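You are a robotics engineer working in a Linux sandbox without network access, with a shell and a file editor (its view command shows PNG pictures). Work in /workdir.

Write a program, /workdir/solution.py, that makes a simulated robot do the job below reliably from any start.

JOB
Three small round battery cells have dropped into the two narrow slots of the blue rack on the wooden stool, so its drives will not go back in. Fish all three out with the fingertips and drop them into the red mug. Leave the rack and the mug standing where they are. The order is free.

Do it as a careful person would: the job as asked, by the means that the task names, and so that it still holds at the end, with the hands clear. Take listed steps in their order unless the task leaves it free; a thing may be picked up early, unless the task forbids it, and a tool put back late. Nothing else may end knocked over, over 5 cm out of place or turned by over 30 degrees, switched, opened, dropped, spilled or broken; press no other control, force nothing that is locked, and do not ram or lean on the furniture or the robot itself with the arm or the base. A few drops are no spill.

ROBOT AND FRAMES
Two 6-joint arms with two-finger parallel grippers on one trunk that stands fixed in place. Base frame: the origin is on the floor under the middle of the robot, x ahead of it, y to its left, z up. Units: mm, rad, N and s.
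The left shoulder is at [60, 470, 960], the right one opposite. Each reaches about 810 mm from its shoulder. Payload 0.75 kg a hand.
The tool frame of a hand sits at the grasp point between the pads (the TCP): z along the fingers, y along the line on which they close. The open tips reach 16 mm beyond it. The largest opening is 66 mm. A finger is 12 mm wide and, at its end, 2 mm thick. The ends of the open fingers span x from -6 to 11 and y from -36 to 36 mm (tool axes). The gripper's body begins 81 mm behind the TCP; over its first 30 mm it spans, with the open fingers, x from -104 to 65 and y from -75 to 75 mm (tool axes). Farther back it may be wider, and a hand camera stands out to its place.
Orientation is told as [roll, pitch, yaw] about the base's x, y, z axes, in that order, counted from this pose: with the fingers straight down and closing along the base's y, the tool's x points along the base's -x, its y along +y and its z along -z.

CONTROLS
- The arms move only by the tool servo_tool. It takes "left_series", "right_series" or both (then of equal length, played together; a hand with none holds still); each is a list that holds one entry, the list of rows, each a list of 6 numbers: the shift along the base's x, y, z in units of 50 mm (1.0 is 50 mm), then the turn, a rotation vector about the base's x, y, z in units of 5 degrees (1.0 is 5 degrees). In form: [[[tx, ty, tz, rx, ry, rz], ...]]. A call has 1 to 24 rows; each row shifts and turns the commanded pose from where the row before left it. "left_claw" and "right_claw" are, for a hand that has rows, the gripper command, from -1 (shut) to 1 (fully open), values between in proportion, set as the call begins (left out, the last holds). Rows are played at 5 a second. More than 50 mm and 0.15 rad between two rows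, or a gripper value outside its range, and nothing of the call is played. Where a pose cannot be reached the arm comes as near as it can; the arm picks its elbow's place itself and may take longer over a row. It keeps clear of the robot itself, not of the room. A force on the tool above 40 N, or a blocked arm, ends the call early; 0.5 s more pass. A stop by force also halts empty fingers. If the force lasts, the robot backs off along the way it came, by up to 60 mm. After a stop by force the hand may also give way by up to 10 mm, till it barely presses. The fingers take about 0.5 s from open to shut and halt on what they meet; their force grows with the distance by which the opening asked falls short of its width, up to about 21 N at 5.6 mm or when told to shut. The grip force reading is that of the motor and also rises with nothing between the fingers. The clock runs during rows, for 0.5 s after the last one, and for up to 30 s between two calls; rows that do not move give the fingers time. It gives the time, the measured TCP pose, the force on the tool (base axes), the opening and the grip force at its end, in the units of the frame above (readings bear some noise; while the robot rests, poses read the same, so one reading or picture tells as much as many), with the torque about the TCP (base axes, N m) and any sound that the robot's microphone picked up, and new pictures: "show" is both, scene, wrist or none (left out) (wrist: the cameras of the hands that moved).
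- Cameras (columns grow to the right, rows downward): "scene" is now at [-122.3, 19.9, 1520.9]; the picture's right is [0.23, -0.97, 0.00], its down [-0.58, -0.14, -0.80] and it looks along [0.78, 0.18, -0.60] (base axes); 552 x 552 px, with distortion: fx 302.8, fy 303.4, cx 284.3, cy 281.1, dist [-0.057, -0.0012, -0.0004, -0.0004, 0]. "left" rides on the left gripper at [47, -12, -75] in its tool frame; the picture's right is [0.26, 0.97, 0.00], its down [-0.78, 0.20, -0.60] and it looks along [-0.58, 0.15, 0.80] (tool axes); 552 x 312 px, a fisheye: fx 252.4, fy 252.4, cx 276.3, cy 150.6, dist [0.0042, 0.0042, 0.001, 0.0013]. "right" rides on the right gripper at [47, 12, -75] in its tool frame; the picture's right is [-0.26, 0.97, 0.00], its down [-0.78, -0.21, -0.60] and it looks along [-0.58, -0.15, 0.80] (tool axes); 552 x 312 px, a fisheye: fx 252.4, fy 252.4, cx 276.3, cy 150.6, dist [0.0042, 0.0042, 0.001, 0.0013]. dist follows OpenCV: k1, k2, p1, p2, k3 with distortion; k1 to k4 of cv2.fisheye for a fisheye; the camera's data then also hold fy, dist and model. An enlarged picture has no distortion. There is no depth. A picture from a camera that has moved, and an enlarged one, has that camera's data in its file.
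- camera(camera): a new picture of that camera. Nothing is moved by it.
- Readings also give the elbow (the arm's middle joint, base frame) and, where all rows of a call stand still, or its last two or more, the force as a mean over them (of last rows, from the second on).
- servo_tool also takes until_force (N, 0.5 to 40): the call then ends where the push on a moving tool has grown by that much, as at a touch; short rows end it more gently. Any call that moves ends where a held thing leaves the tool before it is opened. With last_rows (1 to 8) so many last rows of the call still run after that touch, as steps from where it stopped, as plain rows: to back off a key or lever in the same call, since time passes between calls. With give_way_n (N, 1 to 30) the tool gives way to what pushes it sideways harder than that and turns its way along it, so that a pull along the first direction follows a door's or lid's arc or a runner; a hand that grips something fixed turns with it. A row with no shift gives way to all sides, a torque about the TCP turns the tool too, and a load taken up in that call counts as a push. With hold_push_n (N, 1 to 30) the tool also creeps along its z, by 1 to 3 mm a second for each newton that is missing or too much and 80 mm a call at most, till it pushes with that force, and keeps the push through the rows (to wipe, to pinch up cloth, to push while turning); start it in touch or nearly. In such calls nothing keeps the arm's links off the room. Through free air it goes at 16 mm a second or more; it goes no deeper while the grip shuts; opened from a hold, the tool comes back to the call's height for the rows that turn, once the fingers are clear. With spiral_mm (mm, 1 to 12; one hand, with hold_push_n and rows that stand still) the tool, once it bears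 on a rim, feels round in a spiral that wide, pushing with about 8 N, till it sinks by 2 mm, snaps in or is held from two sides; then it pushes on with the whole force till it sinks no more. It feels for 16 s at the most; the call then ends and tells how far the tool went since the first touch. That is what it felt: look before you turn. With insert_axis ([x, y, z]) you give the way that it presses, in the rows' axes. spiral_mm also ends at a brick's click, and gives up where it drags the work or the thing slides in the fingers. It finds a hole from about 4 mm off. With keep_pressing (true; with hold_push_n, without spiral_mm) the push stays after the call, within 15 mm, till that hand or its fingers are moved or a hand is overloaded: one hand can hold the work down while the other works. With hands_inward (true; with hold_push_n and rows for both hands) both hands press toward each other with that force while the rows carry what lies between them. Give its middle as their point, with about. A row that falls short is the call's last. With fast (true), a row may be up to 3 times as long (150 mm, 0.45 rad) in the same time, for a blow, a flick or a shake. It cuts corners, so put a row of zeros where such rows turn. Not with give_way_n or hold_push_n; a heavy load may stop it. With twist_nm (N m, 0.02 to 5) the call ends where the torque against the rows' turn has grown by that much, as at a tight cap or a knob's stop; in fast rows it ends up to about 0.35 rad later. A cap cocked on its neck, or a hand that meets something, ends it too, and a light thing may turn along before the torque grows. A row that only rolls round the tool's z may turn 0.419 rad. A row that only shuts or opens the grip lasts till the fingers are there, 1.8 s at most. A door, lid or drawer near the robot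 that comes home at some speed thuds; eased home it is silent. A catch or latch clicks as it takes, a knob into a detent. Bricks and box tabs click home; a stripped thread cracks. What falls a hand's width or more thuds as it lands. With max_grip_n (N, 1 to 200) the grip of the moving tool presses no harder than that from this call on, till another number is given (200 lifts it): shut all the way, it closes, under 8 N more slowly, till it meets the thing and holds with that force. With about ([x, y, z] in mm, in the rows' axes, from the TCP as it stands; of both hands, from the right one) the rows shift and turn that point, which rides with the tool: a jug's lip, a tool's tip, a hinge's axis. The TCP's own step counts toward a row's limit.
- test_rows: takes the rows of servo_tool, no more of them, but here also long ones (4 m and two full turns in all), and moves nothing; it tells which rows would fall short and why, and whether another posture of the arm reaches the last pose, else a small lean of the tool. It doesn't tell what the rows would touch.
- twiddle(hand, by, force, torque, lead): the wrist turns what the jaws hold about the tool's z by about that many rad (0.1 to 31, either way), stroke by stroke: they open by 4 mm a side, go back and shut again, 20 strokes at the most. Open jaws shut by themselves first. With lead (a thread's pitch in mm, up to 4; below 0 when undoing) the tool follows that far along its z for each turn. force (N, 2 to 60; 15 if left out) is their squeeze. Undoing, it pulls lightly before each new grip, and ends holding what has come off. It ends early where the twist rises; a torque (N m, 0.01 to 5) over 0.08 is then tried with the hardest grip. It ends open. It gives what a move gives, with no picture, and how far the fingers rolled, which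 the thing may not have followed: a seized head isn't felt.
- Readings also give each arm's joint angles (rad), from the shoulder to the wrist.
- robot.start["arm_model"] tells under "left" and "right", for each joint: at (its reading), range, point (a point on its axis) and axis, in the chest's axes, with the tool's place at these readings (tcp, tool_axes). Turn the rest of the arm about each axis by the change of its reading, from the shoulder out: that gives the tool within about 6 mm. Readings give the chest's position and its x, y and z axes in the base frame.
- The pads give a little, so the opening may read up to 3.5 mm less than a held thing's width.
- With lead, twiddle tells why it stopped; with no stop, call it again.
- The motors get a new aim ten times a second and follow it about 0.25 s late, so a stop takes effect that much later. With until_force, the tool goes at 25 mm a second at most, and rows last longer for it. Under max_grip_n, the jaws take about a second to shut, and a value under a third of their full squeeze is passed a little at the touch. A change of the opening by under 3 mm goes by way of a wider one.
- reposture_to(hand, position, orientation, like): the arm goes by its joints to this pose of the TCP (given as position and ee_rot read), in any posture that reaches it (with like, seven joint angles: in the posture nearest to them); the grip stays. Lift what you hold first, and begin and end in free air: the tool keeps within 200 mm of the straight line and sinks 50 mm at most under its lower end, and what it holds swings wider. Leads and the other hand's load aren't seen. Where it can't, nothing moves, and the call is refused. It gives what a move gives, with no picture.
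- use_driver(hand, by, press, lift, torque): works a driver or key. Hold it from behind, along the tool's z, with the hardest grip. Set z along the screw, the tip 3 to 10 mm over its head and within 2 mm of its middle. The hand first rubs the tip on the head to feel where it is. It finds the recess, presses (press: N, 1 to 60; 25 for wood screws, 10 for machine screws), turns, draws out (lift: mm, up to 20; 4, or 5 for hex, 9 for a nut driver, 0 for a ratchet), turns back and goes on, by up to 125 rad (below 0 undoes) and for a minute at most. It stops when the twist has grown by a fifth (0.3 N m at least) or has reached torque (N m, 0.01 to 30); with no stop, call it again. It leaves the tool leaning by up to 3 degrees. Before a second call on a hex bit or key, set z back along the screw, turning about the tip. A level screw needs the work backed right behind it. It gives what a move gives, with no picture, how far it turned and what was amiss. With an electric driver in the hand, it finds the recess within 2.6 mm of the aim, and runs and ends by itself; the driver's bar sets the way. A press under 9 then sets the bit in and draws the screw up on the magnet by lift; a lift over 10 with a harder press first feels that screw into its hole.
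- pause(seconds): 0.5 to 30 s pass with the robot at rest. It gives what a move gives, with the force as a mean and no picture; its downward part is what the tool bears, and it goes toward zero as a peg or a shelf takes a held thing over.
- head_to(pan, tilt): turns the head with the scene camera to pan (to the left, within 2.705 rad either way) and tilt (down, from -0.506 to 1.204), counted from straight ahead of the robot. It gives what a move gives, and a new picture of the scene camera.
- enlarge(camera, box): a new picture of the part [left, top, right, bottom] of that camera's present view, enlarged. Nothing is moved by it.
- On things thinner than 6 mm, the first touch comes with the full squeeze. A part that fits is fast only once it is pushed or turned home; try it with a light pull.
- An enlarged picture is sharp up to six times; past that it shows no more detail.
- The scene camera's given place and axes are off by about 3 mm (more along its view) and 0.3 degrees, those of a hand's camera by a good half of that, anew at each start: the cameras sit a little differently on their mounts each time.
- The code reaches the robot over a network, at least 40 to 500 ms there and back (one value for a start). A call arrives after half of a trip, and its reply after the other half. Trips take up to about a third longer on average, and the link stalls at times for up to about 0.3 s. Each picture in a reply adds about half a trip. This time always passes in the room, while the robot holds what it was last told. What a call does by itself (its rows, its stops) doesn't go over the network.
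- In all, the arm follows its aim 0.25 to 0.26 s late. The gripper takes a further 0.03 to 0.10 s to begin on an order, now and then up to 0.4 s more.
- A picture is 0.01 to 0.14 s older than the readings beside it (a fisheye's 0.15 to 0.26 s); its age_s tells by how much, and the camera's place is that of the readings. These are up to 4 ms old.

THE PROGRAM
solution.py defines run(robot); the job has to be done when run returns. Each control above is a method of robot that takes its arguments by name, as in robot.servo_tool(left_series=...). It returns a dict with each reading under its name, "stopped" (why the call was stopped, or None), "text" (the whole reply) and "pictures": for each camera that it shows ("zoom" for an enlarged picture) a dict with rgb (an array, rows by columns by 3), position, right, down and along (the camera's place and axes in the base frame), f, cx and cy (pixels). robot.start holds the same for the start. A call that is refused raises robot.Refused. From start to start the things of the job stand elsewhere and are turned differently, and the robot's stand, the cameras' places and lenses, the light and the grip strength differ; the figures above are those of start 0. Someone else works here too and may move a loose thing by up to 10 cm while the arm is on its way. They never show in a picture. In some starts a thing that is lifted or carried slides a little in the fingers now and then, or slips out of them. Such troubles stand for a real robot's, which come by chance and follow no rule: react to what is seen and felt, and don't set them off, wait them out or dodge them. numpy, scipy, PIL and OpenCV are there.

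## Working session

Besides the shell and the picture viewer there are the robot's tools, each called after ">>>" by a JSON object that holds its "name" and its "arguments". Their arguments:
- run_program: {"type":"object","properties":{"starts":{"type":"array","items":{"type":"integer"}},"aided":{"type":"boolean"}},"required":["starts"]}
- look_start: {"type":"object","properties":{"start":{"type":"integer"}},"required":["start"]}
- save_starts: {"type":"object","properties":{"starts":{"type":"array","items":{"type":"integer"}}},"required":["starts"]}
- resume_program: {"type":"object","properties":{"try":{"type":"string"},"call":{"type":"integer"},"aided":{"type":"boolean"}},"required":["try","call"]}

Start 0 reads:
time: 0.0
left_position: [307.9, 175.1, 1109.5]
left_ee_rot: [0.007, 0.005, 0.0]
left_force: [0.1, 0.0, -0.5]
left_wrist_torque: [-0.02, -0.03, 0.0]
left_finger_gap: 66.1
left_grasp_force: 0.0
left_joint angles: [0.871, 0.112, 0.0, 1.265, 0.0, 1.775, 0.871]
left_elbow: [120.0, 398.9, 1251.2]
right_position: [260.7, -126.8, 1092.0]
right_ee_rot: [-0.009, 0.005, 0.002]
right_force: [-0.2, 1.3, 0.3]
right_wrist_torque: [-0.06, -0.02, -0.01]
right_finger_gap: 66.1
right_grasp_force: 0.0
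right_joint angles: [1.042, 0.147, 0.0, 1.279, 0.0, 1.726, 1.038]
right_elbow: [112.1, -381.0, 1248.0]
chest position: [0.1, -0.2, 960.0]
chest axes: [[1.0, 0.0, 0.0], [0.0, 1.0, 0.0], [0.0, 0.0, 1.0]]
head pan, tilt: [0.23, 0.644]
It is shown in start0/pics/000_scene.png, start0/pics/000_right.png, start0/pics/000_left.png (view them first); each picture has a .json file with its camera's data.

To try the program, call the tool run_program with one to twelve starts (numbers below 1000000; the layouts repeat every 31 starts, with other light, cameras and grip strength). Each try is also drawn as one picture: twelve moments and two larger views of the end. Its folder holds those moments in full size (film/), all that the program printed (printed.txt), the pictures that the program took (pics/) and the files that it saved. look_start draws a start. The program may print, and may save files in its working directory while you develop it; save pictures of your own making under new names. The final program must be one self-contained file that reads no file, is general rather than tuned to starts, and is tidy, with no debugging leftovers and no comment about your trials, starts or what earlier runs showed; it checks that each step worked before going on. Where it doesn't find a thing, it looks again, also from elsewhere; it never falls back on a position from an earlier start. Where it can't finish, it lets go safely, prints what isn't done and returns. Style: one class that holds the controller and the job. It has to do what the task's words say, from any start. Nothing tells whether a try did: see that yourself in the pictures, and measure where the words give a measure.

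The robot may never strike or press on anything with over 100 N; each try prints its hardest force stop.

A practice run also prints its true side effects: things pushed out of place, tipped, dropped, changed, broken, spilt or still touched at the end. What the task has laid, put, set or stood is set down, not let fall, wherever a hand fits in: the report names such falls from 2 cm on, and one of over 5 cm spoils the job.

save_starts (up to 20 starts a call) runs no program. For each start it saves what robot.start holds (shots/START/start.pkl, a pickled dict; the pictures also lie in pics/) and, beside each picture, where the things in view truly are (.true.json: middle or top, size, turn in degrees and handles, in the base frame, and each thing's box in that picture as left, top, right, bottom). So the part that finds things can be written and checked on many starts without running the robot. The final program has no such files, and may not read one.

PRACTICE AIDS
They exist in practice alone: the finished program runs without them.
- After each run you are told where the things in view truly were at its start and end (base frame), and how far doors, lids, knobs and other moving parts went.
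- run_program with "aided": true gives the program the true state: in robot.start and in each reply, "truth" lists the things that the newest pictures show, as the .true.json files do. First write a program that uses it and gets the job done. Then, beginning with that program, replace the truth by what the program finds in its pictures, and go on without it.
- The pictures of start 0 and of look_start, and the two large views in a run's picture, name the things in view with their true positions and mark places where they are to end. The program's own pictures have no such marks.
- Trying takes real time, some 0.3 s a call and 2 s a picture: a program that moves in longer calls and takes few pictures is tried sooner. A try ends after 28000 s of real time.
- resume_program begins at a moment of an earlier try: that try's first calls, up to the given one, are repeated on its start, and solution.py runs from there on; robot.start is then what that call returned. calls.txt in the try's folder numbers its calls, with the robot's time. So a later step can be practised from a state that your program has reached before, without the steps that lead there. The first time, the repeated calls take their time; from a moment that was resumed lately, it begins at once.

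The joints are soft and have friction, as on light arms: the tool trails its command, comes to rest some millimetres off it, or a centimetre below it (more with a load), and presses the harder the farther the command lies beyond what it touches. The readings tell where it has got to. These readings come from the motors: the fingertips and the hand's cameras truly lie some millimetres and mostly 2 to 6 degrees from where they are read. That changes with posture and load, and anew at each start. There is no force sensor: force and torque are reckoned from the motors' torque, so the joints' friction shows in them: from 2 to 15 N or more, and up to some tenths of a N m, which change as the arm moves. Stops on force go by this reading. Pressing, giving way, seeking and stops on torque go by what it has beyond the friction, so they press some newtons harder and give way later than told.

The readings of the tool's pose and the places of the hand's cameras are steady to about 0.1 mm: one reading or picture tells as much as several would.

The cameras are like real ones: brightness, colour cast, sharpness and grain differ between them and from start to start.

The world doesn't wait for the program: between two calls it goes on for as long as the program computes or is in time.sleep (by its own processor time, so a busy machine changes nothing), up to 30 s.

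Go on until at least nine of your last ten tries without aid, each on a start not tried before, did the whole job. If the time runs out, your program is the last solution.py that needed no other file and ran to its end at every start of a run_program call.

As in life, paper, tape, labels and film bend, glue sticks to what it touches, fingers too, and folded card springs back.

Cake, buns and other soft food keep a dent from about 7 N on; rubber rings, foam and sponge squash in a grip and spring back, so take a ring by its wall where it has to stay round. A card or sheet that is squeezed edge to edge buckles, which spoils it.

```bash
cd /workdir; ls -laR . | head -50; cat start0/pics/*.json; nproc; free -g; python3 -c "import cv2, scipy, numpy; print(cv2.__version__, scipy.__version__, numpy.__version__)"
```

```text
.:
total 16
drwxr-xr-x  4 agent agent 4096 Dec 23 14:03 .
drwxr-xr-x 22 root  root  4096 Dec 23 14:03 ..
drwxr-xr-x  2 agent agent 4096 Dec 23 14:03 pics
drwxr-xr-x  3 agent agent 4096 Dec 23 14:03 start0

./pics:
total 8
drwxr-xr-x 2 agent agent 4096 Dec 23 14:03 .
drwxr-xr-x 4 agent agent 4096 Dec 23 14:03 ..

./start0:
total 12
drwxr-xr-x 3 agent agent 4096 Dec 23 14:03 .
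drwxr-xr-x 4 agent agent 4096 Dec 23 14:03 ..
drwxr-xr-x 2 agent agent 4096 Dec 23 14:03 pics

./start0/pics:
total 956
drwxr-xr-x 2 agent agent   4096 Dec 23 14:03 .
drwxr-xr-x 3 agent agent   4096 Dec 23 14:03 ..
-rw-r--r-- 1 agent agent    268 Jan  1  1970 000_left.json
-rw-r--r-- 1 agent agent 236386 Jan  1  1970 000_left.png
-rw-r--r-- 1 agent agent    273 Jan  1  1970 000_right.json
-rw-r--r-- 1 agent agent 267243 Jan  1  1970 000_right.png
-rw-r--r-- 1 agent agent    276 Jan  1  1970 000_scene.json
-rw-r--r-- 1 agent agent 447703 Jan  1  1970 000_scene.png
{"position": [261.1, 162.5, 1185.9], "right": [-0.2551, 0.9669, 0.0096], "down": [0.7788, 0.1995, 0.5946], "along": [0.5731, 0.159, -0.804], "f": 252.4, "cx": 276.3, "cy": 150.6, "fy": 252.4, "dist": [0.0042, 0.0042, 0.001, 0.0013], "model": "fisheye", "age_s": 0.228}{"position": [213.7, -114.1, 1168.7], "right": [0.2554, 0.9668, -0.0085], "down": [0.7782, -0.2004, 0.5951], "along": [0.5736, -0.1586, -0.8036], "f": 252.4, "cx": 276.3, "cy": 150.6, "fy": 252.4, "dist": [0.0042, 0.0042, 0.001, 0.0013], "model": "fisheye", "age_s": 0.258}{"position": [-122.3, 19.9, 1520.9], "right": [0.2291, -0.9734, 0.0], "down": [-0.5847, -0.1376, -0.7995], "along": [0.7783, 0.1831, -0.6006], "f": 302.8, "cx": 284.3, "cy": 281.1, "fy": 303.4, "dist": [-0.057, -0.0012, -0.0004, -0.0004, 0], "model": "radial", "age_s": 0.037}2
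               total        used        free      shared  buff/cache   available
Mem:               3           0           3           0           0           3
Swap:              0           0           0
4.12.0 1.16.1 2.3.5
```

View /workdir/start0/pics/000_scene.png

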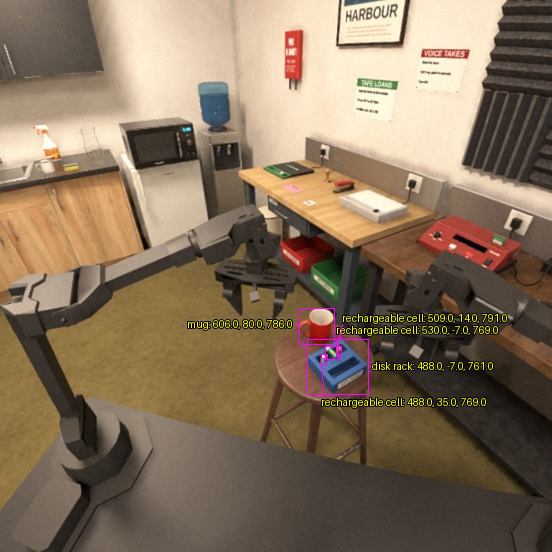

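View /workdir/start0/pics/000_right.png

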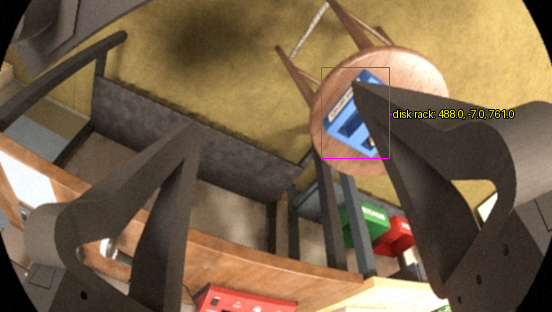

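View /workdir/start0/pics/000_left.png

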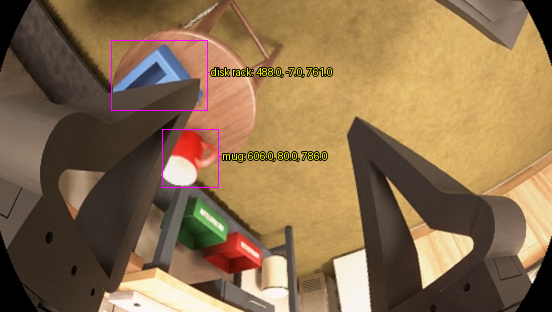

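>>> {"name": "save_starts", "arguments": {"starts": [0,1,2,3,4,5,6,7,8,9,10,11,12,13,14,15,16,17,18,19]}}

```text
shots/0: start.pkl, pics/000_scene.true.json, pics/000_right.true.json, pics/000_left.true.json
shots/1: start.pkl, pics/000_scene.true.json, pics/000_right.true.json, pics/000_left.true.json
shots/2: start.pkl, pics/000_scene.true.json, pics/000_right.true.json, pics/000_left.true.json
shots/3: start.pkl, pics/000_scene.true.json, pics/000_right.true.json, pics/000_left.true.json
shots/4: start.pkl, pics/000_scene.true.json, pics/000_right.true.json, pics/000_left.true.json
shots/5: start.pkl, pics/000_scene.true.json, pics/000_right.true.json, pics/000_left.true.json
shots/6: start.pkl, pics/000_scene.true.json, pics/000_right.true.json, pics/000_left.true.json
shots/7: start.pkl, pics/000_scene.true.json, pics/000_right.true.json, pics/000_left.true.json
shots/8: start.pkl, pics/000_scene.true.json, pics/000_right.true.json, pics/000_left.true.json
shots/9: start.pkl, pics/000_scene.true.json, pics/000_right.true.json, pics/000_left.true.json
shots/10: start.pkl, pics/000_scene.true.json, pics/000_right.true.json, pics/000_left.true.json
shots/11: start.pkl, pics/000_scene.true.json, pics/000_right.true.json, pics/000_left.true.json
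shots/12: start.pkl, pics/000_scene.true.json, pics/000_right.true.json, pics/000_left.true.json
shots/13: start.pkl, pics/000_scene.true.json, pics/000_right.true.json, pics/000_left.true.json
shots/14: start.pkl, pics/000_scene.true.json, pics/000_right.true.json, pics/000_left.true.json
shots/15: start.pkl, pics/000_scene.true.json, pics/000_right.true.json, pics/000_left.true.json
shots/16: start.pkl, pics/000_scene.true.json, pics/000_right.true.json, pics/000_left.true.json
shots/17: start.pkl, pics/000_scene.true.json, pics/000_right.true.json, pics/000_left.true.json
shots/18: start.pkl, pics/000_scene.true.json, pics/000_right.true.json, pics/000_left.true.json
shots/19: start.pkl, pics/000_scene.true.json, pics/000_right.true.json, pics/000_left.true.json
```

```bash
cd /workdir; ls -R shots/0; cat shots/0/pics/*true.json; python3 -c "
import pickle
d=pickle.load(open('shots/0/start.pkl','rb'))
for k,v in d.items():
    if k!='pictures': print(k, repr(v))
for k,v in d['pictures'].items():
    print(k,{a:(b if a!='rgb' else b.shape) for a,b in v.items()})
"
```

```text
shots/0:
pics
start.pkl

shots/0/pics:
000_left.json
000_left.png
000_left.true.json
000_right.json
000_right.png
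000_right.true.json
000_scene.json
000_scene.png
000_scene.true.json
{"time_s": 0.0, "things": [{"name": "rechargeable cell", "centre": [530.0, -7.0, 769.0], "size": [14.0, 14.0, 49.0], "yaw": -45.0, "tilt": 0, "foot_top_z": [745.0, 794.0]}, {"name": "mug", "centre": [606.0, 80.0, 786.0], "size": [116.0, 78.0, 95.0], "yaw": 115.0, "tilt": 0, "foot_top_z": [739.0, 834.0], "handles": [[583.0, 128.0, 794.0]], "box": [162, 129, 218, 187]}, {"name": "rechargeable cell", "centre": [488.0, 35.0, 769.0], "size": [14.0, 14.0, 49.0], "yaw": -45.0, "tilt": 0, "foot_top_z": [745.0, 794.0]}, {"name": "rechargeable cell", "centre": [509.0, 14.0, 791.0], "size": [14.0, 14.0, 49.0], "yaw": -45.0, "tilt": 90, "foot_top_z": [782.0, 800.0]}, {"name": "disk rack", "centre": [488.0, -7.0, 761.0], "size": [135.0, 125.0, 45.0], "yaw": -45.0, "tilt": 0, "foot_top_z": [739.0, 784.0], "box": [111, 40, 207, 110]}]}{"time_s": 0.0, "things": [{"name": "rechargeable cell", "centre": [530.0, -7.0, 769.0], "size": [14.0, 14.0, 49.0], "yaw": -45.0, "tilt": 0, "foot_top_z": [745.0, 794.0]}, {"name": "mug", "centre": [606.0, 80.0, 786.0], "size": [116.0, 78.0, 95.0], "yaw": 115.0, "tilt": 0, "foot_top_z": [739.0, 834.0], "handles": [[583.0, 128.0, 794.0]]}, {"name": "rechargeable cell", "centre": [488.0, 35.0, 769.0], "size": [14.0, 14.0, 49.0], "yaw": -45.0, "tilt": 0, "foot_top_z": [745.0, 794.0]}, {"name": "rechargeable cell", "centre": [509.0, 14.0, 791.0], "size": [14.0, 14.0, 49.0], "yaw": -45.0, "tilt": 90, "foot_top_z": [782.0, 800.0]}, {"name": "disk rack", "centre": [488.0, -7.0, 761.0], "size": [135.0, 125.0, 45.0], "yaw": -45.0, "tilt": 0, "foot_top_z": [739.0, 784.0], "box": [321, 67, 389, 158]}]}{"time_s": 0.0, "things": [{"name": "rechargeable cell", "centre": [530.0, -7.0, 769.0], "size":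 [14.0, 14.0, 49.0], "yaw": -45.0, "tilt": 0, "foot_top_z": [745.0, 794.0], "box": [336, 346, 341, 356]}, {"name": "mug", "centre": [606.0, 80.0, 786.0], "size": [116.0, 78.0, 95.0], "yaw": 115.0, "tilt": 0, "foot_top_z": [739.0, 834.0], "handles": [[583.0, 128.0, 794.0]], "box": [299, 308, 334, 344]}, {"name": "rechargeable cell", "centre": [488.0, 35.0, 769.0], "size": [14.0, 14.0, 49.0], "yaw": -45.0, "tilt": 0, "foot_top_z": [745.0, 794.0], "box": [321, 354, 327, 364]}, {"name": "rechargeable cell", "centre": [509.0, 14.0, 791.0], "size": [14.0, 14.0, 49.0], "yaw": -45.0, "tilt": 90, "foot_top_z": [782.0, 800.0], "box": [325, 346, 338, 359]}, {"name": "disk rack", "centre": [488.0, -7.0, 761.0], "size": [135.0, 125.0, 45.0], "yaw": -45.0, "tilt": 0, "foot_top_z": [739.0, 784.0], "box": [307, 339, 368, 394]}]}stopped None
text 'time: 0.0\nleft_position: [307.9, 175.1, 1109.5]\nleft_ee_rot: [0.007, 0.005, 0.0]\nleft_force: [0.1, 0.0, -0.5]\nleft_wrist_torque: [-0.02, -0.03, 0.0]\nleft_finger_gap: 66.1\nleft_grasp_force: 0.0\nleft_joint angles: [0.871, 0.112, 0.0, 1.265, 0.0, 1.775, 0.871]\nleft_elbow: [120.0, 398.9, 1251.2]\nright_position: [260.7, -126.8, 1092.0]\nright_ee_rot: [-0.009, 0.005, 0.002]\nright_force: [-0.2, 1.3, 0.3]\nright_wrist_torque: [-0.06, -0.02, -0.01]\nright_finger_gap: 66.1\nright_grasp_force: 0.0\nright_joint angles: [1.042, 0.147, 0.0, 1.279, 0.0, 1.726, 1.038]\nright_elbow: [112.1, -381.0, 1248.0]\nchest position: [0.1, -0.2, 960.0]\nchest axes: [[1.0, 0.0, 0.0], [0.0, 1.0, 0.0], [0.0, 0.0, 1.0]]\nhead pan, tilt: [0.23, 0.644]'
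time 0.0
left_position [307.9, 175.1, 1109.5]
left_ee_rot [0.007, 0.005, 0.0]
left_force [0.1, 0.0, -0.5]
left_wrist_torque [-0.02, -0.03, 0.0]
left_finger_gap 66.1
left_grasp_force 0.0
left_joint angles [0.871, 0.112, 0.0, 1.265, 0.0, 1.775, 0.871]
left_elbow [120.0, 398.9, 1251.2]
right_position [260.7, -126.8, 1092.0]
right_ee_rot [-0.009, 0.005, 0.002]
right_force [-0.2, 1.3, 0.3]
right_wrist_torque [-0.06, -0.02, -0.01]
right_finger_gap 66.1
right_grasp_force 0.0
right_joint angles [1.042, 0.147, 0.0, 1.279, 0.0, 1.726, 1.038]
right_elbow [112.1, -381.0, 1248.0]
chest position [0.1, -0.2, 960.0]
chest axes [[1.0, 0.0, 0.0], [0.0, 1.0, 0.0], [0.0, 0.0, 1.0]]
head pan, tilt [0.23, 0.644]
arm_model {'left': {'at': [0.87179, 0.11222, 0.0, 1.26449, -0.00017, 1.77483, 0.87057], 'range': [[-3.05433, 3.05433], [-1.81514, 1.22173], [0.0, 0.0], [0.03491, 3.10669], [-3.05433, 3.05433], [-1.8326, 2.19911], [-3.05433, 3.05433]], 'point': [[60.0, 470.0, -48.1], [60.0, 470.0, 0.0], [60.0, 470.0, 0.0], [119.7, 399.0, 291.4], [246.0, 248.8, 330.0], [309.1, 173.7, 349.3], [308.5, 174.5, 244.5]], 'axis': [[0.0, 0.0, -1.0], [0.7654, 0.6435, 0.0], [0.0, 0.0, 0.0], [0.7654, 0.6435, 0.0], [-0.6314, 0.7511, -0.1928], [0.7654, 0.6435, 0.0001], [0.0064, -0.0078, 0.9999]], 'slides': [False, False, False, False, False, False, False], 'tcp': [307.9, 175.2, 149.5], 'tool_axes': [[-1.0, 0.0003, 0.0056], [0.0004, 1.0, 0.0078], [-0.0056, 0.0078, -1.0]]}, 'right': {'at': [1.04126, 0.14626, 0.0, 1.2795, 0.00035, 1.72578, 1.03917], 'range': [[-3.05433, 3.05433], [-1.81514, 1.22173], [0.0, 0.0], [0.03491, 3.10669], [-3.05433, 3.05433], [-1.8326, 2.19911], [-3.05433, 3.05433]], 'point': [[60.0, -470.0, -48.1], [60.0, -470.0, 0.0], [60.0, -470.0, 0.0], [111.8, -381.4, 288.1], [211.8, -210.6, 317.0], [261.8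, -125.2, 331.5], [261.2, -126.1, 226.7]], 'axis': [[0.0, 0.0, 1.0], [-0.863, 0.5052, 0.0], [0.0, 0.0, 0.0], [-0.863, 0.5052, 0.0], [0.4999, 0.854, 0.1446], [-0.863, 0.5051, 0.0004], [-0.0054, -0.0084, -1.0]], 'slides': [False, False, False, False, False, False, False], 'tcp': [260.8, -126.9, 131.8], 'tool_axes': [[-1.0, -0.0013, 0.0046], [-0.0013, 1.0, -0.0084], [-0.0046, -0.0084, -1.0]]}}
scene {'position': array([-122.3,   19.9, 1520.9]), 'right': array([ 0.2291, -0.9734,  0.    ]), 'down': array([-0.5847, -0.1376, -0.7995]), 'along': array([ 0.7783,  0.1831, -0.6006]), 'f': 302.8, 'cx': 284.3, 'cy': 281.1, 'fy': 303.4, 'dist': array([-0.057 , -0.0012, -0.0004, -0.0004,  0.    ]), 'model': 'radial', 'age_s': 0.037, 'rgb': (552, 552, 3)}
right {'position': array([ 213.7, -114.1, 1168.7]), 'right': array([ 0.2554,  0.9668, -0.0085]), 'down': array([ 0.7782, -0.2004,  0.5951]), 'along': array([ 0.5736, -0.1586, -0.8036]), 'f': 252.4, 'cx': 276.3, 'cy': 150.6, 'fy': 252.4, 'dist': array([0.0042, 0.0042, 0.001 , 0.0013]), 'model': 'fisheye', 'age_s': 0.258, 'rgb': (312, 552, 3)}
left {'position': array([ 261.1,  162.5, 1185.9]), 'right': array([-0.2551,  0.9669,  0.0096]), 'down': array([0.7788, 0.1995, 0.5946]), 'along': array([ 0.5731,  0.159 , -0.804 ]), 'f': 252.4, 'cx': 276.3, 'cy': 150.6, 'fy': 252.4, 'dist': array([0.0042, 0.0042, 0.001 , 0.0013]), 'model': 'fisheye', 'age_s': 0.228, 'rgb': (312, 552, 3)}
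```

>>> {"name": "save_starts", "arguments": {"starts": [20,21,22,23,24,25,26,27,28,29,30]}}

```text
shots/20: start.pkl, pics/000_scene.true.json, pics/000_right.true.json, pics/000_left.true.json
shots/21: start.pkl, pics/000_scene.true.json, pics/000_right.true.json, pics/000_left.true.json
shots/22: start.pkl, pics/000_scene.true.json, pics/000_right.true.json, pics/000_left.true.json
shots/23: start.pkl, pics/000_scene.true.json, pics/000_right.true.json, pics/000_left.true.json
shots/24: start.pkl, pics/000_scene.true.json, pics/000_right.true.json, pics/000_left.true.json
shots/25: start.pkl, pics/000_scene.true.json, pics/000_right.true.json, pics/000_left.true.json
shots/26: start.pkl, pics/000_scene.true.json, pics/000_right.true.json, pics/000_left.true.json
shots/27: start.pkl, pics/000_scene.true.json, pics/000_right.true.json, pics/000_left.true.json
shots/28: start.pkl, pics/000_scene.true.json, pics/000_right.true.json, pics/000_left.true.json
shots/29: start.pkl, pics/000_scene.true.json, pics/000_right.true.json, pics/000_left.true.json
shots/30: start.pkl, pics/000_scene.true.json, pics/000_right.true.json, pics/000_left.true.json
```

```bash
cd /workdir; cat > tr.py <<'E'
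import json,pickle,glob,numpy as np,os
for s in sorted(int(x) for x in os.listdir('shots')):
    t=json.load(open(f'shots/{s}/pics/000_scene.true.json'))['things']
    d=pickle.load(open(f'shots/{s}/start.pkl','rb'))
    r=[x for x in t if x['name']=='disk rack'][0]
    m=[x for x in t if x['name']=='mug'][0]
    a=np.radians(r['yaw']);R=np.array([[np.cos(a),np.sin(a),0],[-np.sin(a),np.cos(a),0],[0,0,1]])
    print(s,'rack',r['centre'],r['size'],r['yaw'],r['foot_top_z'],'mug',m['centre'],m['size'],m['yaw'],np.round(R@(np.array(m['centre'])-r['centre'])), 'head',d['head pan, tilt'], d['pictures']['scene']['position'])
    for x in t:
        if x not in (r,m): print('     ',x['name'],np.round(R@(np.array(x['centre'])-r['centre'])),x['size'],x['yaw']-r['yaw'],x['tilt'],np.array(x['foot_top_z'])-r['foot_top_z'][0])
E
python3 tr.py
```

```text
0 rack [488.0, -7.0, 761.0] [135.0, 125.0, 45.0] -45.0 [739.0, 784.0] mug [606.0, 80.0, 786.0] [116.0, 78.0, 95.0] 115.0 [ 22. 145.  25.] head [0.23, 0.644] [-122.3   19.9 1520.9]
      rechargeable cell [30. 30.  8.] [14.0, 14.0, 49.0] 0.0 0 [ 6. 55.]
      rechargeable cell [-30.  30.   8.] [14.0, 14.0, 49.0] 0.0 0 [ 6. 55.]
      rechargeable cell [ 0. 30. 30.] [14.0, 14.0, 49.0] 0.0 90 [43. 61.]
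1 rack [523.0, -42.0, 761.0] [135.0, 125.0, 45.0] -45.0 [739.0, 784.0] mug [609.0, 85.0, 786.0] [116.0, 78.0, 95.0] -167.0 [-29. 151.  25.] head [0.024, 0.599] [-118.6    2.2 1525. ]
      rechargeable cell [30. 30.  8.] [14.0, 14.0, 49.0] 0.0 0 [ 6. 55.]
      rechargeable cell [-30.  30.   8.] [14.0, 14.0, 49.0] 0.0 0 [ 6. 55.]
      rechargeable cell [ 1. 29. 30.] [14.0, 14.0, 49.0] 0.0 90 [43. 61.]
2 rack [523.0, -113.0, 761.0] [135.0, 125.0, 45.0] -45.0 [739.0, 784.0] mug [621.0, -1.0, 786.0] [116.0, 78.0, 95.0] 11.0 [-10. 148.  25.] head [-0.3, 0.689] [-125.4  -25.2 1517. ]
      rechargeable cell [30. 30.  8.] [14.0, 14.0, 49.0] 0.0 0 [ 6. 55.]
      rechargeable cell [-30.  30.   8.] [14.0, 14.0, 49.0] 0.0 0 [ 6. 55.]
      rechargeable cell [ 0. 30. 30.] [14.0, 14.0, 49.0] 0.0 90 [43. 61.]
3 rack [488.0, -148.0, 761.0] [135.0, 125.0, 45.0] -45.0 [739.0, 784.0] mug [560.0, -42.0, 786.0] [116.0, 78.0, 95.0] 125.0 [-24. 126.  25.] head [-0.03, 0.742] [-123.8   -2.5 1512.5]
      rechargeable cell [30. 30.  8.] [14.0, 14.0, 49.0] 0.0 0 [ 6. 55.]
      rechargeable cell [-30.  30.   8.] [14.0, 14.0, 49.0] 0.0 0 [ 6. 55.]
      rechargeable cell [ 1. 29. 30.] [14.0, 14.0, 49.0] 0.0 90 [43. 61.]
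4 rack [488.0, -7.0, 761.0] [135.0, 125.0, 45.0] -45.0 [739.0, 784.0] mug [603.0, 96.0, 786.0] [116.0, 78.0, 95.0] 61.0 [  8. 154.  25.] head [0.01, 0.813] [-1.2710e+02  9.0000e-01  1.5067e+03]
      rechargeable cell [30. 30.  8.] [14.0, 14.0, 49.0] 0.0 0 [ 6. 55.]
      rechargeable cell [-30.  30.   8.] [14.0, 14.0, 49.0] 0.0 0 [ 6. 55.]
      rechargeable cell [ 0. 30. 30.] [14.0, 14.0, 49.0] 0.0 90 [43. 61.]
5 rack [559.0, -78.0, 761.0] [135.0, 125.0, 45.0] -45.0 [739.0, 784.0] mug [600.0, 73.0, 786.0] [116.0, 78.0, 95.0] -47.0 [-78. 136.  25.] head [-0.002, 0.621] [-1.1930e+02 -2.0000e-01  1.5229e+03]
      rechargeable cell [30. 30.  8.] [14.0, 14.0, 49.0] 0.0 0 [ 6. 55.]
      rechargeable cell [-30.  30.   8.] [14.0, 14.0, 49.0] 0.0 0 [ 6. 55.]
      rechargeable cell [-1. 29. 30.] [14.0, 14.0, 49.0] 0.0 90 [43. 61.]
6 rack [523.0, -42.0, 761.0] [135.0, 125.0, 45.0] -45.0 [739.0, 784.0] mug [617.0, 88.0, 786.0] [116.0, 78.0, 95.0] 126.0 [-25. 158.  25.] head [0.14, 0.724] [-123.8   11.6 1514.2]
      rechargeable cell [30. 30.  8.] [14.0, 14.0, 49.0] 0.0 0 [ 6. 55.]
      rechargeable cell [-30.  30.   8.] [14.0, 14.0, 49.0] 0.0 0 [ 6. 55.]
      rechargeable cell [ 0. 30. 30.] [14.0, 14.0, 49.0] 0.0 90 [43. 61.]
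7 rack [488.0, -78.0, 761.0] [135.0, 125.0, 45.0] -45.0 [739.0, 784.0] mug [560.0, 49.0, 786.0] [116.0, 78.0, 95.0] -39.0 [-39. 141.  25.] head [-0.258, 0.979] [-138.4  -18.1 1494.3]
      rechargeable cell [30. 30.  8.] [14.0, 14.0, 49.0] 0.0 0 [ 6. 55.]
      rechargeable cell [-30.  30.   8.] [14.0, 14.0, 49.0] 0.0 0 [ 6. 55.]
      rechargeable cell [ 0. 30. 30.] [14.0, 14.0, 49.0] 0.0 90 [43. 61.]
8 rack [488.0, -78.0, 761.0] [135.0, 125.0, 45.0] -45.0 [739.0, 784.0] mug [585.0, 52.0, 786.0] [116.0, 78.0, 95.0] 20.0 [-23. 161.  25.] head [-0.145, 0.937] [-134.3  -10.7 1497.3]
      rechargeable cell [30. 30.  8.] [14.0, 14.0, 49.0] 0.0 0 [ 6. 55.]
      rechargeable cell [-30.  30.   8.] [14.0, 14.0, 49.0] 0.0 0 [ 6. 55.]
      rechargeable cell [ 0. 30. 30.] [14.0, 14.0, 49.0] 0.0 90 [43. 61.]
9 rack [488.0, -78.0, 761.0] [135.0, 125.0, 45.0] -45.0 [739.0, 784.0] mug [565.0, 31.0, 786.0] [116.0, 78.0, 95.0] 119.0 [-23. 132.  25.] head [-0.201, 0.766] [-126.5  -16.4 1510.6]
      rechargeable cell [-30.  30.   8.] [14.0, 14.0, 49.0] 0.0 0 [ 6. 55.]
      rechargeable cell [ 0. 30. 30.] [14.0, 14.0, 49.0] 0.0 90 [43. 61.]
10 rack [488.0, -78.0, 761.0] [135.0, 125.0, 45.0] -45.0 [739.0, 784.0] mug [611.0, 18.0, 786.0] [116.0, 78.0, 95.0] 165.0 [ 19. 155.  25.] head [-0.18, 0.803] [-127.8  -14.5 1507.6]
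      rechargeable cell [30. 30.  8.] [14.0, 14.0, 49.0] 0.0 0 [ 6. 55.]
      rechargeable cell [-30.  30.   8.] [14.0, 14.0, 49.0] 0.0 0 [ 6. 55.]
      rechargeable cell [ 0. 30. 30.] [14.0, 14.0, 49.0] 0.0 90 [43. 61.]
11 rack [488.0, -78.0, 761.0] [135.0, 125.0, 45.0] -45.0 [739.0, 784.0] mug [629.0, 14.0, 786.0] [116.0, 78.0, 95.0] -51.0 [ 35. 165.  25.] head [-0.182, 0.972] [-136.8  -12.9 1494.8]
      rechargeable cell [30. 30.  8.] [14.0, 14.0, 49.0] 0.0 0 [ 6. 55.]
      rechargeable cell [-30.  30.   8.] [14.0, 14.0, 49.0] 0.0 0 [ 6. 55.]
      rechargeable cell [ 0. 30. 30.] [14.0, 14.0, 49.0] 0.0 90 [43. 61.]
12 rack [488.0, -78.0, 761.0] [135.0, 125.0, 45.0] -45.0 [739.0, 784.0] mug [573.0, 51.0, 786.0] [116.0, 78.0, 95.0] -3.0 [-31. 151.  25.] head [-0.239, 0.922] [-134.8  -17.6 1498.3]
      rechargeable cell [30. 30.  8.] [14.0, 14.0, 49.0] 0.0 0 [ 6. 55.]
      rechargeable cell [-30.  30.   8.] [14.0, 14.0, 49.0] 0.0 0 [ 6. 55.]
      rechargeable cell [ 0. 30. 30.] [14.0, 14.0, 49.0] 0.0 90 [43. 61.]
13 rack [488.0, -148.0, 761.0] [135.0, 125.0, 45.0] -45.0 [739.0, 784.0] mug [607.0, -60.0, 786.0] [116.0, 78.0, 95.0] 19.0 [ 22. 146.  25.] head [-0.091, 0.827] [-128.    -7.2 1505.7]
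      rechargeable cell [30. 30.  8.] [14.0, 14.0, 49.0] 0.0 0 [ 6. 55.]
      rechargeable cell [-30.  30.   8.] [14.0, 14.0, 49.0] 0.0 0 [ 6. 55.]
      rechargeable cell [ 0. 30. 30.] [14.0, 14.0, 49.0] 0.0 90 [43. 61.]
14 rack [488.0, -78.0, 761.0] [135.0, 125.0, 45.0] -45.0 [739.0, 784.0] mug [625.0, -3.0, 786.0] [116.0, 78.0, 95.0] -43.0 [ 44. 150.  25.] head [-0.129, 0.712] [-123.3  -10.9 1515.1]
      rechargeable cell [30. 30.  8.] [14.0, 14.0, 49.0] 0.0 0 [ 6. 55.]
      rechargeable cell [-30.  30.   8.] [14.0, 14.0, 49.0] 0.0 0 [ 6. 55.]
      rechargeable cell [ 0. 30. 30.] [14.0, 14.0, 49.0] 0.0 90 [43. 61.]
15 rack [523.0, -113.0, 761.0] [135.0, 125.0, 45.0] -45.0 [739.0, 784.0] mug [593.0, 15.0, 786.0] [116.0, 78.0, 95.0] 50.0 [-41. 140.  25.] head [0.157, 0.621] [-120.3   13.8 1523. ]
      rechargeable cell [30. 30.  8.] [14.0, 14.0, 49.0] 0.0 0 [ 6. 55.]
      rechargeable cell [-30.  30.   8.] [14.0, 14.0, 49.0] 0.0 0 [ 6. 55.]
      rechargeable cell [ 0. 30. 30.] [14.0, 14.0, 49.0] 0.0 90 [43. 61.]
16 rack [488.0, -78.0, 761.0] [135.0, 125.0, 45.0] -45.0 [739.0, 784.0] mug [631.0, -35.0, 786.0] [116.0, 78.0, 95.0] 142.0 [ 71. 132.  25.] head [0.14, 0.691] [-122.6   11.8 1516.8]
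      rechargeable cell [30. 30.  8.] [14.0, 14.0, 49.0] 0.0 0 [ 6. 55.]
      rechargeable cell [-30.  30.   8.] [14.0, 14.0, 49.0] 0.0 0 [ 6. 55.]
      rechargeable cell [ 0. 30. 30.] [14.0, 14.0, 49.0] 0.0 90 [43. 61.]
17 rack [488.0, -78.0, 761.0] [135.0, 125.0, 45.0] -45.0 [739.0, 784.0] mug [586.0, 42.0, 786.0] [116.0, 78.0, 95.0] -140.0 [-16. 154.  25.] head [-0.084, 0.817] [-127.4   -6.6 1506.4]
      rechargeable cell [30. 30.  8.] [14.0, 14.0, 49.0] 0.0 0 [ 6. 55.]
      rechargeable cell [-30.  30.   8.] [14.0, 14.0, 49.0] 0.0 0 [ 6. 55.]
      rechargeable cell [ 0. 30. 30.] [14.0, 14.0, 49.0] 0.0 90 [43. 61.]
18 rack [523.0, -113.0, 761.0] [135.0, 125.0, 45.0] -45.0 [739.0, 784.0] mug [599.0, 19.0, 786.0] [116.0, 78.0, 95.0] -14.0 [-40. 147.  25.] head [0.195, 0.696] [-123.5   16.5 1516.6]
      rechargeable cell [30. 30.  8.] [14.0, 14.0, 49.0] 0.0 0 [ 6. 55.]
      rechargeable cell [-30.  30.   8.] [14.0, 14.0, 49.0] 0.0 0 [ 6. 55.]
      rechargeable cell [ 0. 30. 30.] [14.0, 14.0, 49.0] 0.0 90 [43. 61.]
19 rack [523.0, -42.0, 761.0] [135.0, 125.0, 45.0] -45.0 [739.0, 784.0] mug [643.0, 45.0, 786.0] [116.0, 78.0, 95.0] 11.0 [ 23. 146.  25.] head [0.295, 0.808] [-130.3   23.4 1507.2]
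      rechargeable cell [30. 30.  8.] [14.0, 14.0, 49.0] 0.0 0 [ 6. 55.]
      rechargeable cell [-30.  30.   8.] [14.0, 14.0, 49.0] 0.0 0 [ 6. 55.]
      rechargeable cell [ 1. 29. 30.] [14.0, 14.0, 49.0] 0.0 90 [43. 61.]
20 rack [488.0, -78.0, 761.0] [135.0, 125.0, 45.0] -45.0 [739.0, 784.0] mug [576.0, 46.0, 786.0] [116.0, 78.0, 95.0] -1.0 [-25. 150.  25.] head [0.086, 0.663] [-121.     7.3 1519.4]
      rechargeable cell [30. 30.  8.] [14.0, 14.0, 49.0] 0.0 0 [ 6. 55.]
      rechargeable cell [-30.  30.   8.] [14.0, 14.0, 49.0] 0.0 0 [ 6. 55.]
      rechargeable cell [ 0. 30. 30.] [14.0, 14.0, 49.0] 0.0 90 [43. 61.]
21 rack [488.0, -78.0, 761.0] [135.0, 125.0, 45.0] -45.0 [739.0, 784.0] mug [566.0, 45.0, 786.0] [116.0, 78.0, 95.0] -30.0 [-32. 142.  25.] head [0.068, 0.845] [-128.8    5.3 1504.2]
      rechargeable cell [30. 30.  8.] [14.0, 14.0, 49.0] 0.0 0 [ 6. 55.]
      rechargeable cell [-30.  30.   8.] [14.0, 14.0, 49.0] 0.0 0 [ 6. 55.]
      rechargeable cell [ 0. 30. 30.] [14.0, 14.0, 49.0] 0.0 90 [43. 61.]
22 rack [523.0, -113.0, 761.0] [135.0, 125.0, 45.0] -45.0 [739.0, 784.0] mug [608.0, -11.0, 786.0] [116.0, 78.0, 95.0] -46.0 [-12. 132.  25.] head [0.017, 0.791] [-1.2590e+02  1.4000e+00  1.5086e+03]
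      rechargeable cell [30. 30.  8.] [14.0, 14.0, 49.0] 0.0 0 [ 6. 55.]
      rechargeable cell [-30.  30.   8.] [14.0, 14.0, 49.0] 0.0 0 [ 6. 55.]
      rechargeable cell [ 0. 30. 30.] [14.0, 14.0, 49.0] 0.0 90 [43. 61.]
23 rack [488.0, -7.0, 761.0] [135.0, 125.0, 45.0] -45.0 [739.0, 784.0] mug [599.0, 79.0, 786.0] [116.0, 78.0, 95.0] -141.0 [ 18. 139.  25.] head [0.094, 0.834] [-128.3    7.4 1505.2]
      rechargeable cell [30. 30.  8.] [14.0, 14.0, 49.0] 0.0 0 [ 6. 55.]
      rechargeable cell [-30.  30.   8.] [14.0, 14.0, 49.0] 0.0 0 [ 6. 55.]
      rechargeable cell [ 0. 30. 30.] [14.0, 14.0, 49.0] 0.0 90 [43. 61.]
24 rack [488.0, -7.0, 761.0] [135.0, 125.0, 45.0] -45.0 [739.0, 784.0] mug [613.0, 48.0, 786.0] [116.0, 78.0, 95.0] -60.0 [ 49. 127.  25.] head [-0.03, 0.887] [-130.8   -2.3 1501.1]
      rechargeable cell [30. 30.  8.] [14.0, 14.0, 49.0] 0.0 0 [ 6. 55.]
      rechargeable cell [-30.  30.   8.] [14.0, 14.0, 49.0] 0.0 0 [ 6. 55.]
      rechargeable cell [ 0. 30. 30.] [14.0, 14.0, 49.0] 0.0 90 [43. 61.]
25 rack [488.0, -78.0, 761.0] [135.0, 125.0, 45.0] -45.0 [739.0, 784.0] mug [620.0, -3.0, 786.0] [116.0, 78.0, 95.0] 20.0 [ 40. 146.  25.] head [0.216, 0.691] [-123.7   18.4 1516.9]
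      rechargeable cell [30. 30.  8.] [14.0, 14.0, 49.0] 0.0 0 [ 6. 55.]
      rechargeable cell [-30.  30.   8.] [14.0, 14.0, 49.0] 0.0 0 [ 6. 55.]
      rechargeable cell [ 0. 30. 30.] [14.0, 14.0, 49.0] 0.0 90 [43. 61.]
26 rack [488.0, -78.0, 761.0] [135.0, 125.0, 45.0] -45.0 [739.0, 784.0] mug [567.0, 42.0, 786.0] [116.0, 78.0, 95.0] 118.0 [-29. 141.  25.] head [-0.023, 0.648] [-120.2   -2.  1520.6]
      rechargeable cell [30. 30.  8.] [14.0, 14.0, 49.0] 0.0 0 [ 6. 55.]
      rechargeable cell [-30.  30.   8.] [14.0, 14.0, 49.0] 0.0 0 [ 6. 55.]
      rechargeable cell [ 0. 30. 30.] [14.0, 14.0, 49.0] 0.0 90 [43. 61.]
27 rack [488.0, -78.0, 761.0] [135.0, 125.0, 45.0] -45.0 [739.0, 784.0] mug [538.0, 70.0, 786.0] [116.0, 78.0, 95.0] -44.0 [-69. 140.  25.] head [0.07, 0.731] [-123.5    5.8 1513.6]
      rechargeable cell [30. 30.  8.] [14.0, 14.0, 49.0] 0.0 0 [ 6. 55.]
      rechargeable cell [-30.  30.   8.] [14.0, 14.0, 49.0] 0.0 0 [ 6. 55.]
      rechargeable cell [ 0. 30. 30.] [14.0, 14.0, 49.0] 0.0 90 [43. 61.]
28 rack [488.0, -78.0, 761.0] [135.0, 125.0, 45.0] -45.0 [739.0, 784.0] mug [589.0, 55.0, 786.0] [116.0, 78.0, 95.0] 58.0 [-23. 165.  25.] head [0.234, 0.969] [-137.3   16.6 1495. ]
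      rechargeable cell [30. 30.  8.] [14.0, 14.0, 49.0] 0.0 0 [ 6. 55.]
      rechargeable cell [-30.  30.   8.] [14.0, 14.0, 49.0] 0.0 0 [ 6. 55.]
      rechargeable cell [ 0. 30. 30.] [14.0, 14.0, 49.0] 0.0 90 [43. 61.]
29 rack [523.0, -113.0, 761.0] [135.0, 125.0, 45.0] -45.0 [739.0, 784.0] mug [598.0, 1.0, 786.0] [116.0, 78.0, 95.0] 124.0 [-28. 134.  25.] head [-0.3, 0.738] [-127.3  -24.6 1512.9]
      rechargeable cell [30. 30.  8.] [14.0, 14.0, 49.0] 0.0 0 [ 6. 55.]
      rechargeable cell [-30.  30.   8.] [14.0, 14.0, 49.0] 0.0 0 [ 6. 55.]
      rechargeable cell [ 0. 30. 30.] [14.0, 14.0, 49.0] 0.0 90 [43. 61.]
30 rack [523.0, -42.0, 761.0] [135.0, 125.0, 45.0] -45.0 [739.0, 784.0] mug [641.0, 76.0, 786.0] [116.0, 78.0, 95.0] 59.0 [  0. 167.  25.] head [0.016, 0.744] [-1.2390e+02  1.3000e+00  1.5124e+03]
      rechargeable cell [30. 30.  8.] [14.0, 14.0, 49.0] 0.0 0 [ 6. 55.]
      rechargeable cell [-30.  30.   8.] [14.0, 14.0, 49.0] 0.0 0 [ 6. 55.]
      rechargeable cell [ 1. 29. 30.] [14.0, 14.0, 49.0] 0.0 90 [43. 61.]
```

```bash
cd /workdir; cat > solution.py <<'E'
import numpy as np, cv2, pickle
def proj(c,P):
    d=np.asarray(P,float)-c['position']
    x=d@c['right']/(d@c['along']);y=d@c['down']/(d@c['along'])
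    r2=x*x+y*y;k=c['dist'];s=1+k[0]*r2+k[1]*r2*r2
    return c['cx']+c['f']*x*s,c['cy']+c['fy']*y*s
def run(robot):
    s=robot.start
    print(s['truth'])
    t=s['truth']
    t=t['things'] if isinstance(t,dict) else t
    r=[x for x in t if x['name']=='disk rack'][0]
    u,v=proj(s['pictures']['scene'],r['centre'])
    o=robot.enlarge(camera='scene',box=[int(u-46),int(v-56),int(u+46),int(v+36)])
    print({k:v for k,v in o.items() if k!='pictures'})
    print({k:(v if k!='rgb' else v.shape) for k,v in o['pictures']['zoom'].items()})
    o=robot.pause(seconds=3)
    print(o['text'])
    o=robot.enlarge(camera='scene',box=[int(u-25),int(v-35),int(u+25),int(v+15)])
    print(o.get('truth'))
E
```

```text
(no output)
```

>>> {"name": "run_program", "arguments": {"starts": [0], "aided": true}}

```text
start 0: the program ran to its end; ended at 4 s after 3 calls; force stops 0; side effects: none; picture: runs/003_start0/film.png
truly, at the start (base frame, mm): rechargeable cell middle [530.0, -7.0, 769.0], turned -45.0 degrees; mug middle [606.0, 80.0, 786.0], turned 115.0 degrees; rechargeable cell middle [488.0, 35.0, 769.0], turned -45.0 degrees; rechargeable cell middle [509.0, 14.0, 791.0], turned -45.0 degrees; disk rack middle [488.0, -7.0, 761.0], turned -45.0 degrees
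truly, at the end (base frame, mm): rechargeable cell middle [530.0, -7.0, 769.0], turned -45.0 degrees; mug middle [606.0, 80.0, 786.0], turned 115.0 degrees; rechargeable cell middle [488.0, 35.0, 769.0], turned -45.0 degrees; rechargeable cell middle [509.0, 14.0, 791.0], turned -45.0 degrees; disk rack middle [488.0, -7.0, 761.0], turned -45.0 degrees
-7.0, 769.0], 'size': [14.0, 14.0, 49.0], 'yaw': -45.0, 'tilt': 0, 'foot_top_z': [745.0, 794.0]}, {'name': 'mug', 'centre': [606.0, 80.0, 786.0], 'size': [116.0, 78.0, 95.0], 'yaw': 115.0, 'tilt': 0, 'foot_top_z': [739.0, 834.0], 'handles': [[583.0, 128.0, 794.0]]}, {'name': 'rechargeable cell', 'centre': [488.0, 35.0, 769.0], 'size': [14.0, 14.0, 49.0], 'yaw': -45.0, 'tilt': 0, 'foot_top_z': [745.0, 794.0]}, {'name': 'rechargeable cell', 'centre': [509.0, 14.0, 791.0], 'size': [14.0, 14.0, 49.0], 'yaw': -45.0, 'tilt': 90, 'foot_top_z': [782.0, 800.0]}, {'name': 'disk rack', 'centre': [488.0, -7.0, 761.0], 'size': [135.0, 125.0, 45.0], 'yaw': -45.0, 'tilt': 0, 'foot_top_z': [739.0, 784.0]}]}
{'position': array([-122.3,   19.9, 1520.9]), 'right': array([ 0.2291, -0.9734,  0.    ]), 'down': array([-0.5847, -0.1376, -0.7995]), 'along': array([ 0.7783,  0.1831, -0.6006]), 'f': 1782.3, 'cx': -44.9, 'cy': -152.1, 'age_s': 0.02, 'rgb': (552, 552, 3)}
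time: 3.6
left_position: [308.0, 175.1, 1109.7]
left_ee_rot: [0.007, 0.005, 0.0]
left_force: [-0.8, 0.3, -0.1]
left_mean force: [-1.06, 1.09, -1.31]
left_wrist_torque: [-0.05, -0.01, 0.01]
left_finger_gap: 66.1
left_grasp_force: 0.1
left_joint angles: [0.871, 0.112, 0.0, 1.264, 0.0, 1.775, 0.871]
left_elbow: [120.0, 398.9, 1251.2]
right_position: [261.1, -126.8, 1091.0]
right_ee_rot: [-0.007, 0.004, 0.002]
right_force: [2.0, 3.5, 3.2]
right_mean force: [3.05, 5.01, 4.21]
right_wrist_torque: [-0.18, 0.07, 0.0]
right_finger_gap: 66.1
right_grasp_force: 0.1
right_joint angles: [1.042, 0.147, 0.0, 1.283, 0.0, 1.721, 1.038]
right_elbow: [112.0, -382.1, 1248.1]
chest position: [0.1, -0.2, 960.0]
chest axes: [[1.0, 0.0, 0.0], [0.0, 1.0, 0.0], [0.0, 0.0, 1.0]]
head pan, tilt: [0.23, 0.644]
[{'name': 'rechargeable cell', 'centre': [530.0, -7.0, 769.0], 'size': [14.0, 14.0, 49.0], 'yaw': -45.0, 'tilt': 0, 'foot_top_z': [745.0, 794.0]}, {'name': 'mug', 'centre': [606.0, 80.0, 786.0], 'size': [116.0, 78.0, 95.0], 'yaw': 115.0, 'tilt': 0, 'foot_top_z': [739.0, 834.0], 'handles': [[583.0, 128.0, 794.0]]}, {'name': 'rechargeable cell', 'centre': [488.0, 35.0, 769.0], 'size': [14.0, 14.0, 49.0], 'yaw': -45.0, 'tilt': 0, 'foot_top_z': [745.0, 794.0]}, {'name': 'rechargeable cell', 'centre': [509.0, 14.0, 791.0], 'size': [14.0, 14.0, 49.0], 'yaw': -45.0, 'tilt': 90, 'foot_top_z': [782.0, 800.0]}, {'name': 'disk rack', 'centre': [488.0, -7.0, 761.0], 'size': [135.0, 125.0, 45.0], 'yaw': -45.0, 'tilt': 0, 'foot_top_z': [739.0, 784.0]}]
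```

```bash
cd /workdir; ls -R runs | head -50; cat runs/003_start0/calls.txt; python3 -c "
from PIL import Image
import glob
f=sorted(glob.glob('runs/003_start0/pics/*zoom*.png'))
print(f)
im=Image.new('RGB',(552*len(f),552))
for i,x in enumerate(f): im.paste(Image.open(x),(552*i,0))
im.save('/tmp/a.png')"
```

```text
runs:
003_start0

runs/003_start0:
calls.txt
film
film.png
pics
printed.txt
solution.py

runs/003_start0/film:
00_0s.png
01_0s.png
02_0s.png
03_0s.png
04_0s.png
05_0s.png
06_4s.png
07_4s.png
08_4s.png
09_4s.png
10_4s.png
11_4s.png

runs/003_start0/pics:
000_left.json
000_left.png
000_right.json
000_right.png
000_scene.json
000_scene.png
001_zoom.json
001_zoom.png
003_zoom.json
003_zoom.png
1 0.1 s enlarge
2 3.6 s pause
3 3.7 s enlarge
['runs/003_start0/pics/001_zoom.png', 'runs/003_start0/pics/003_zoom.png']
```

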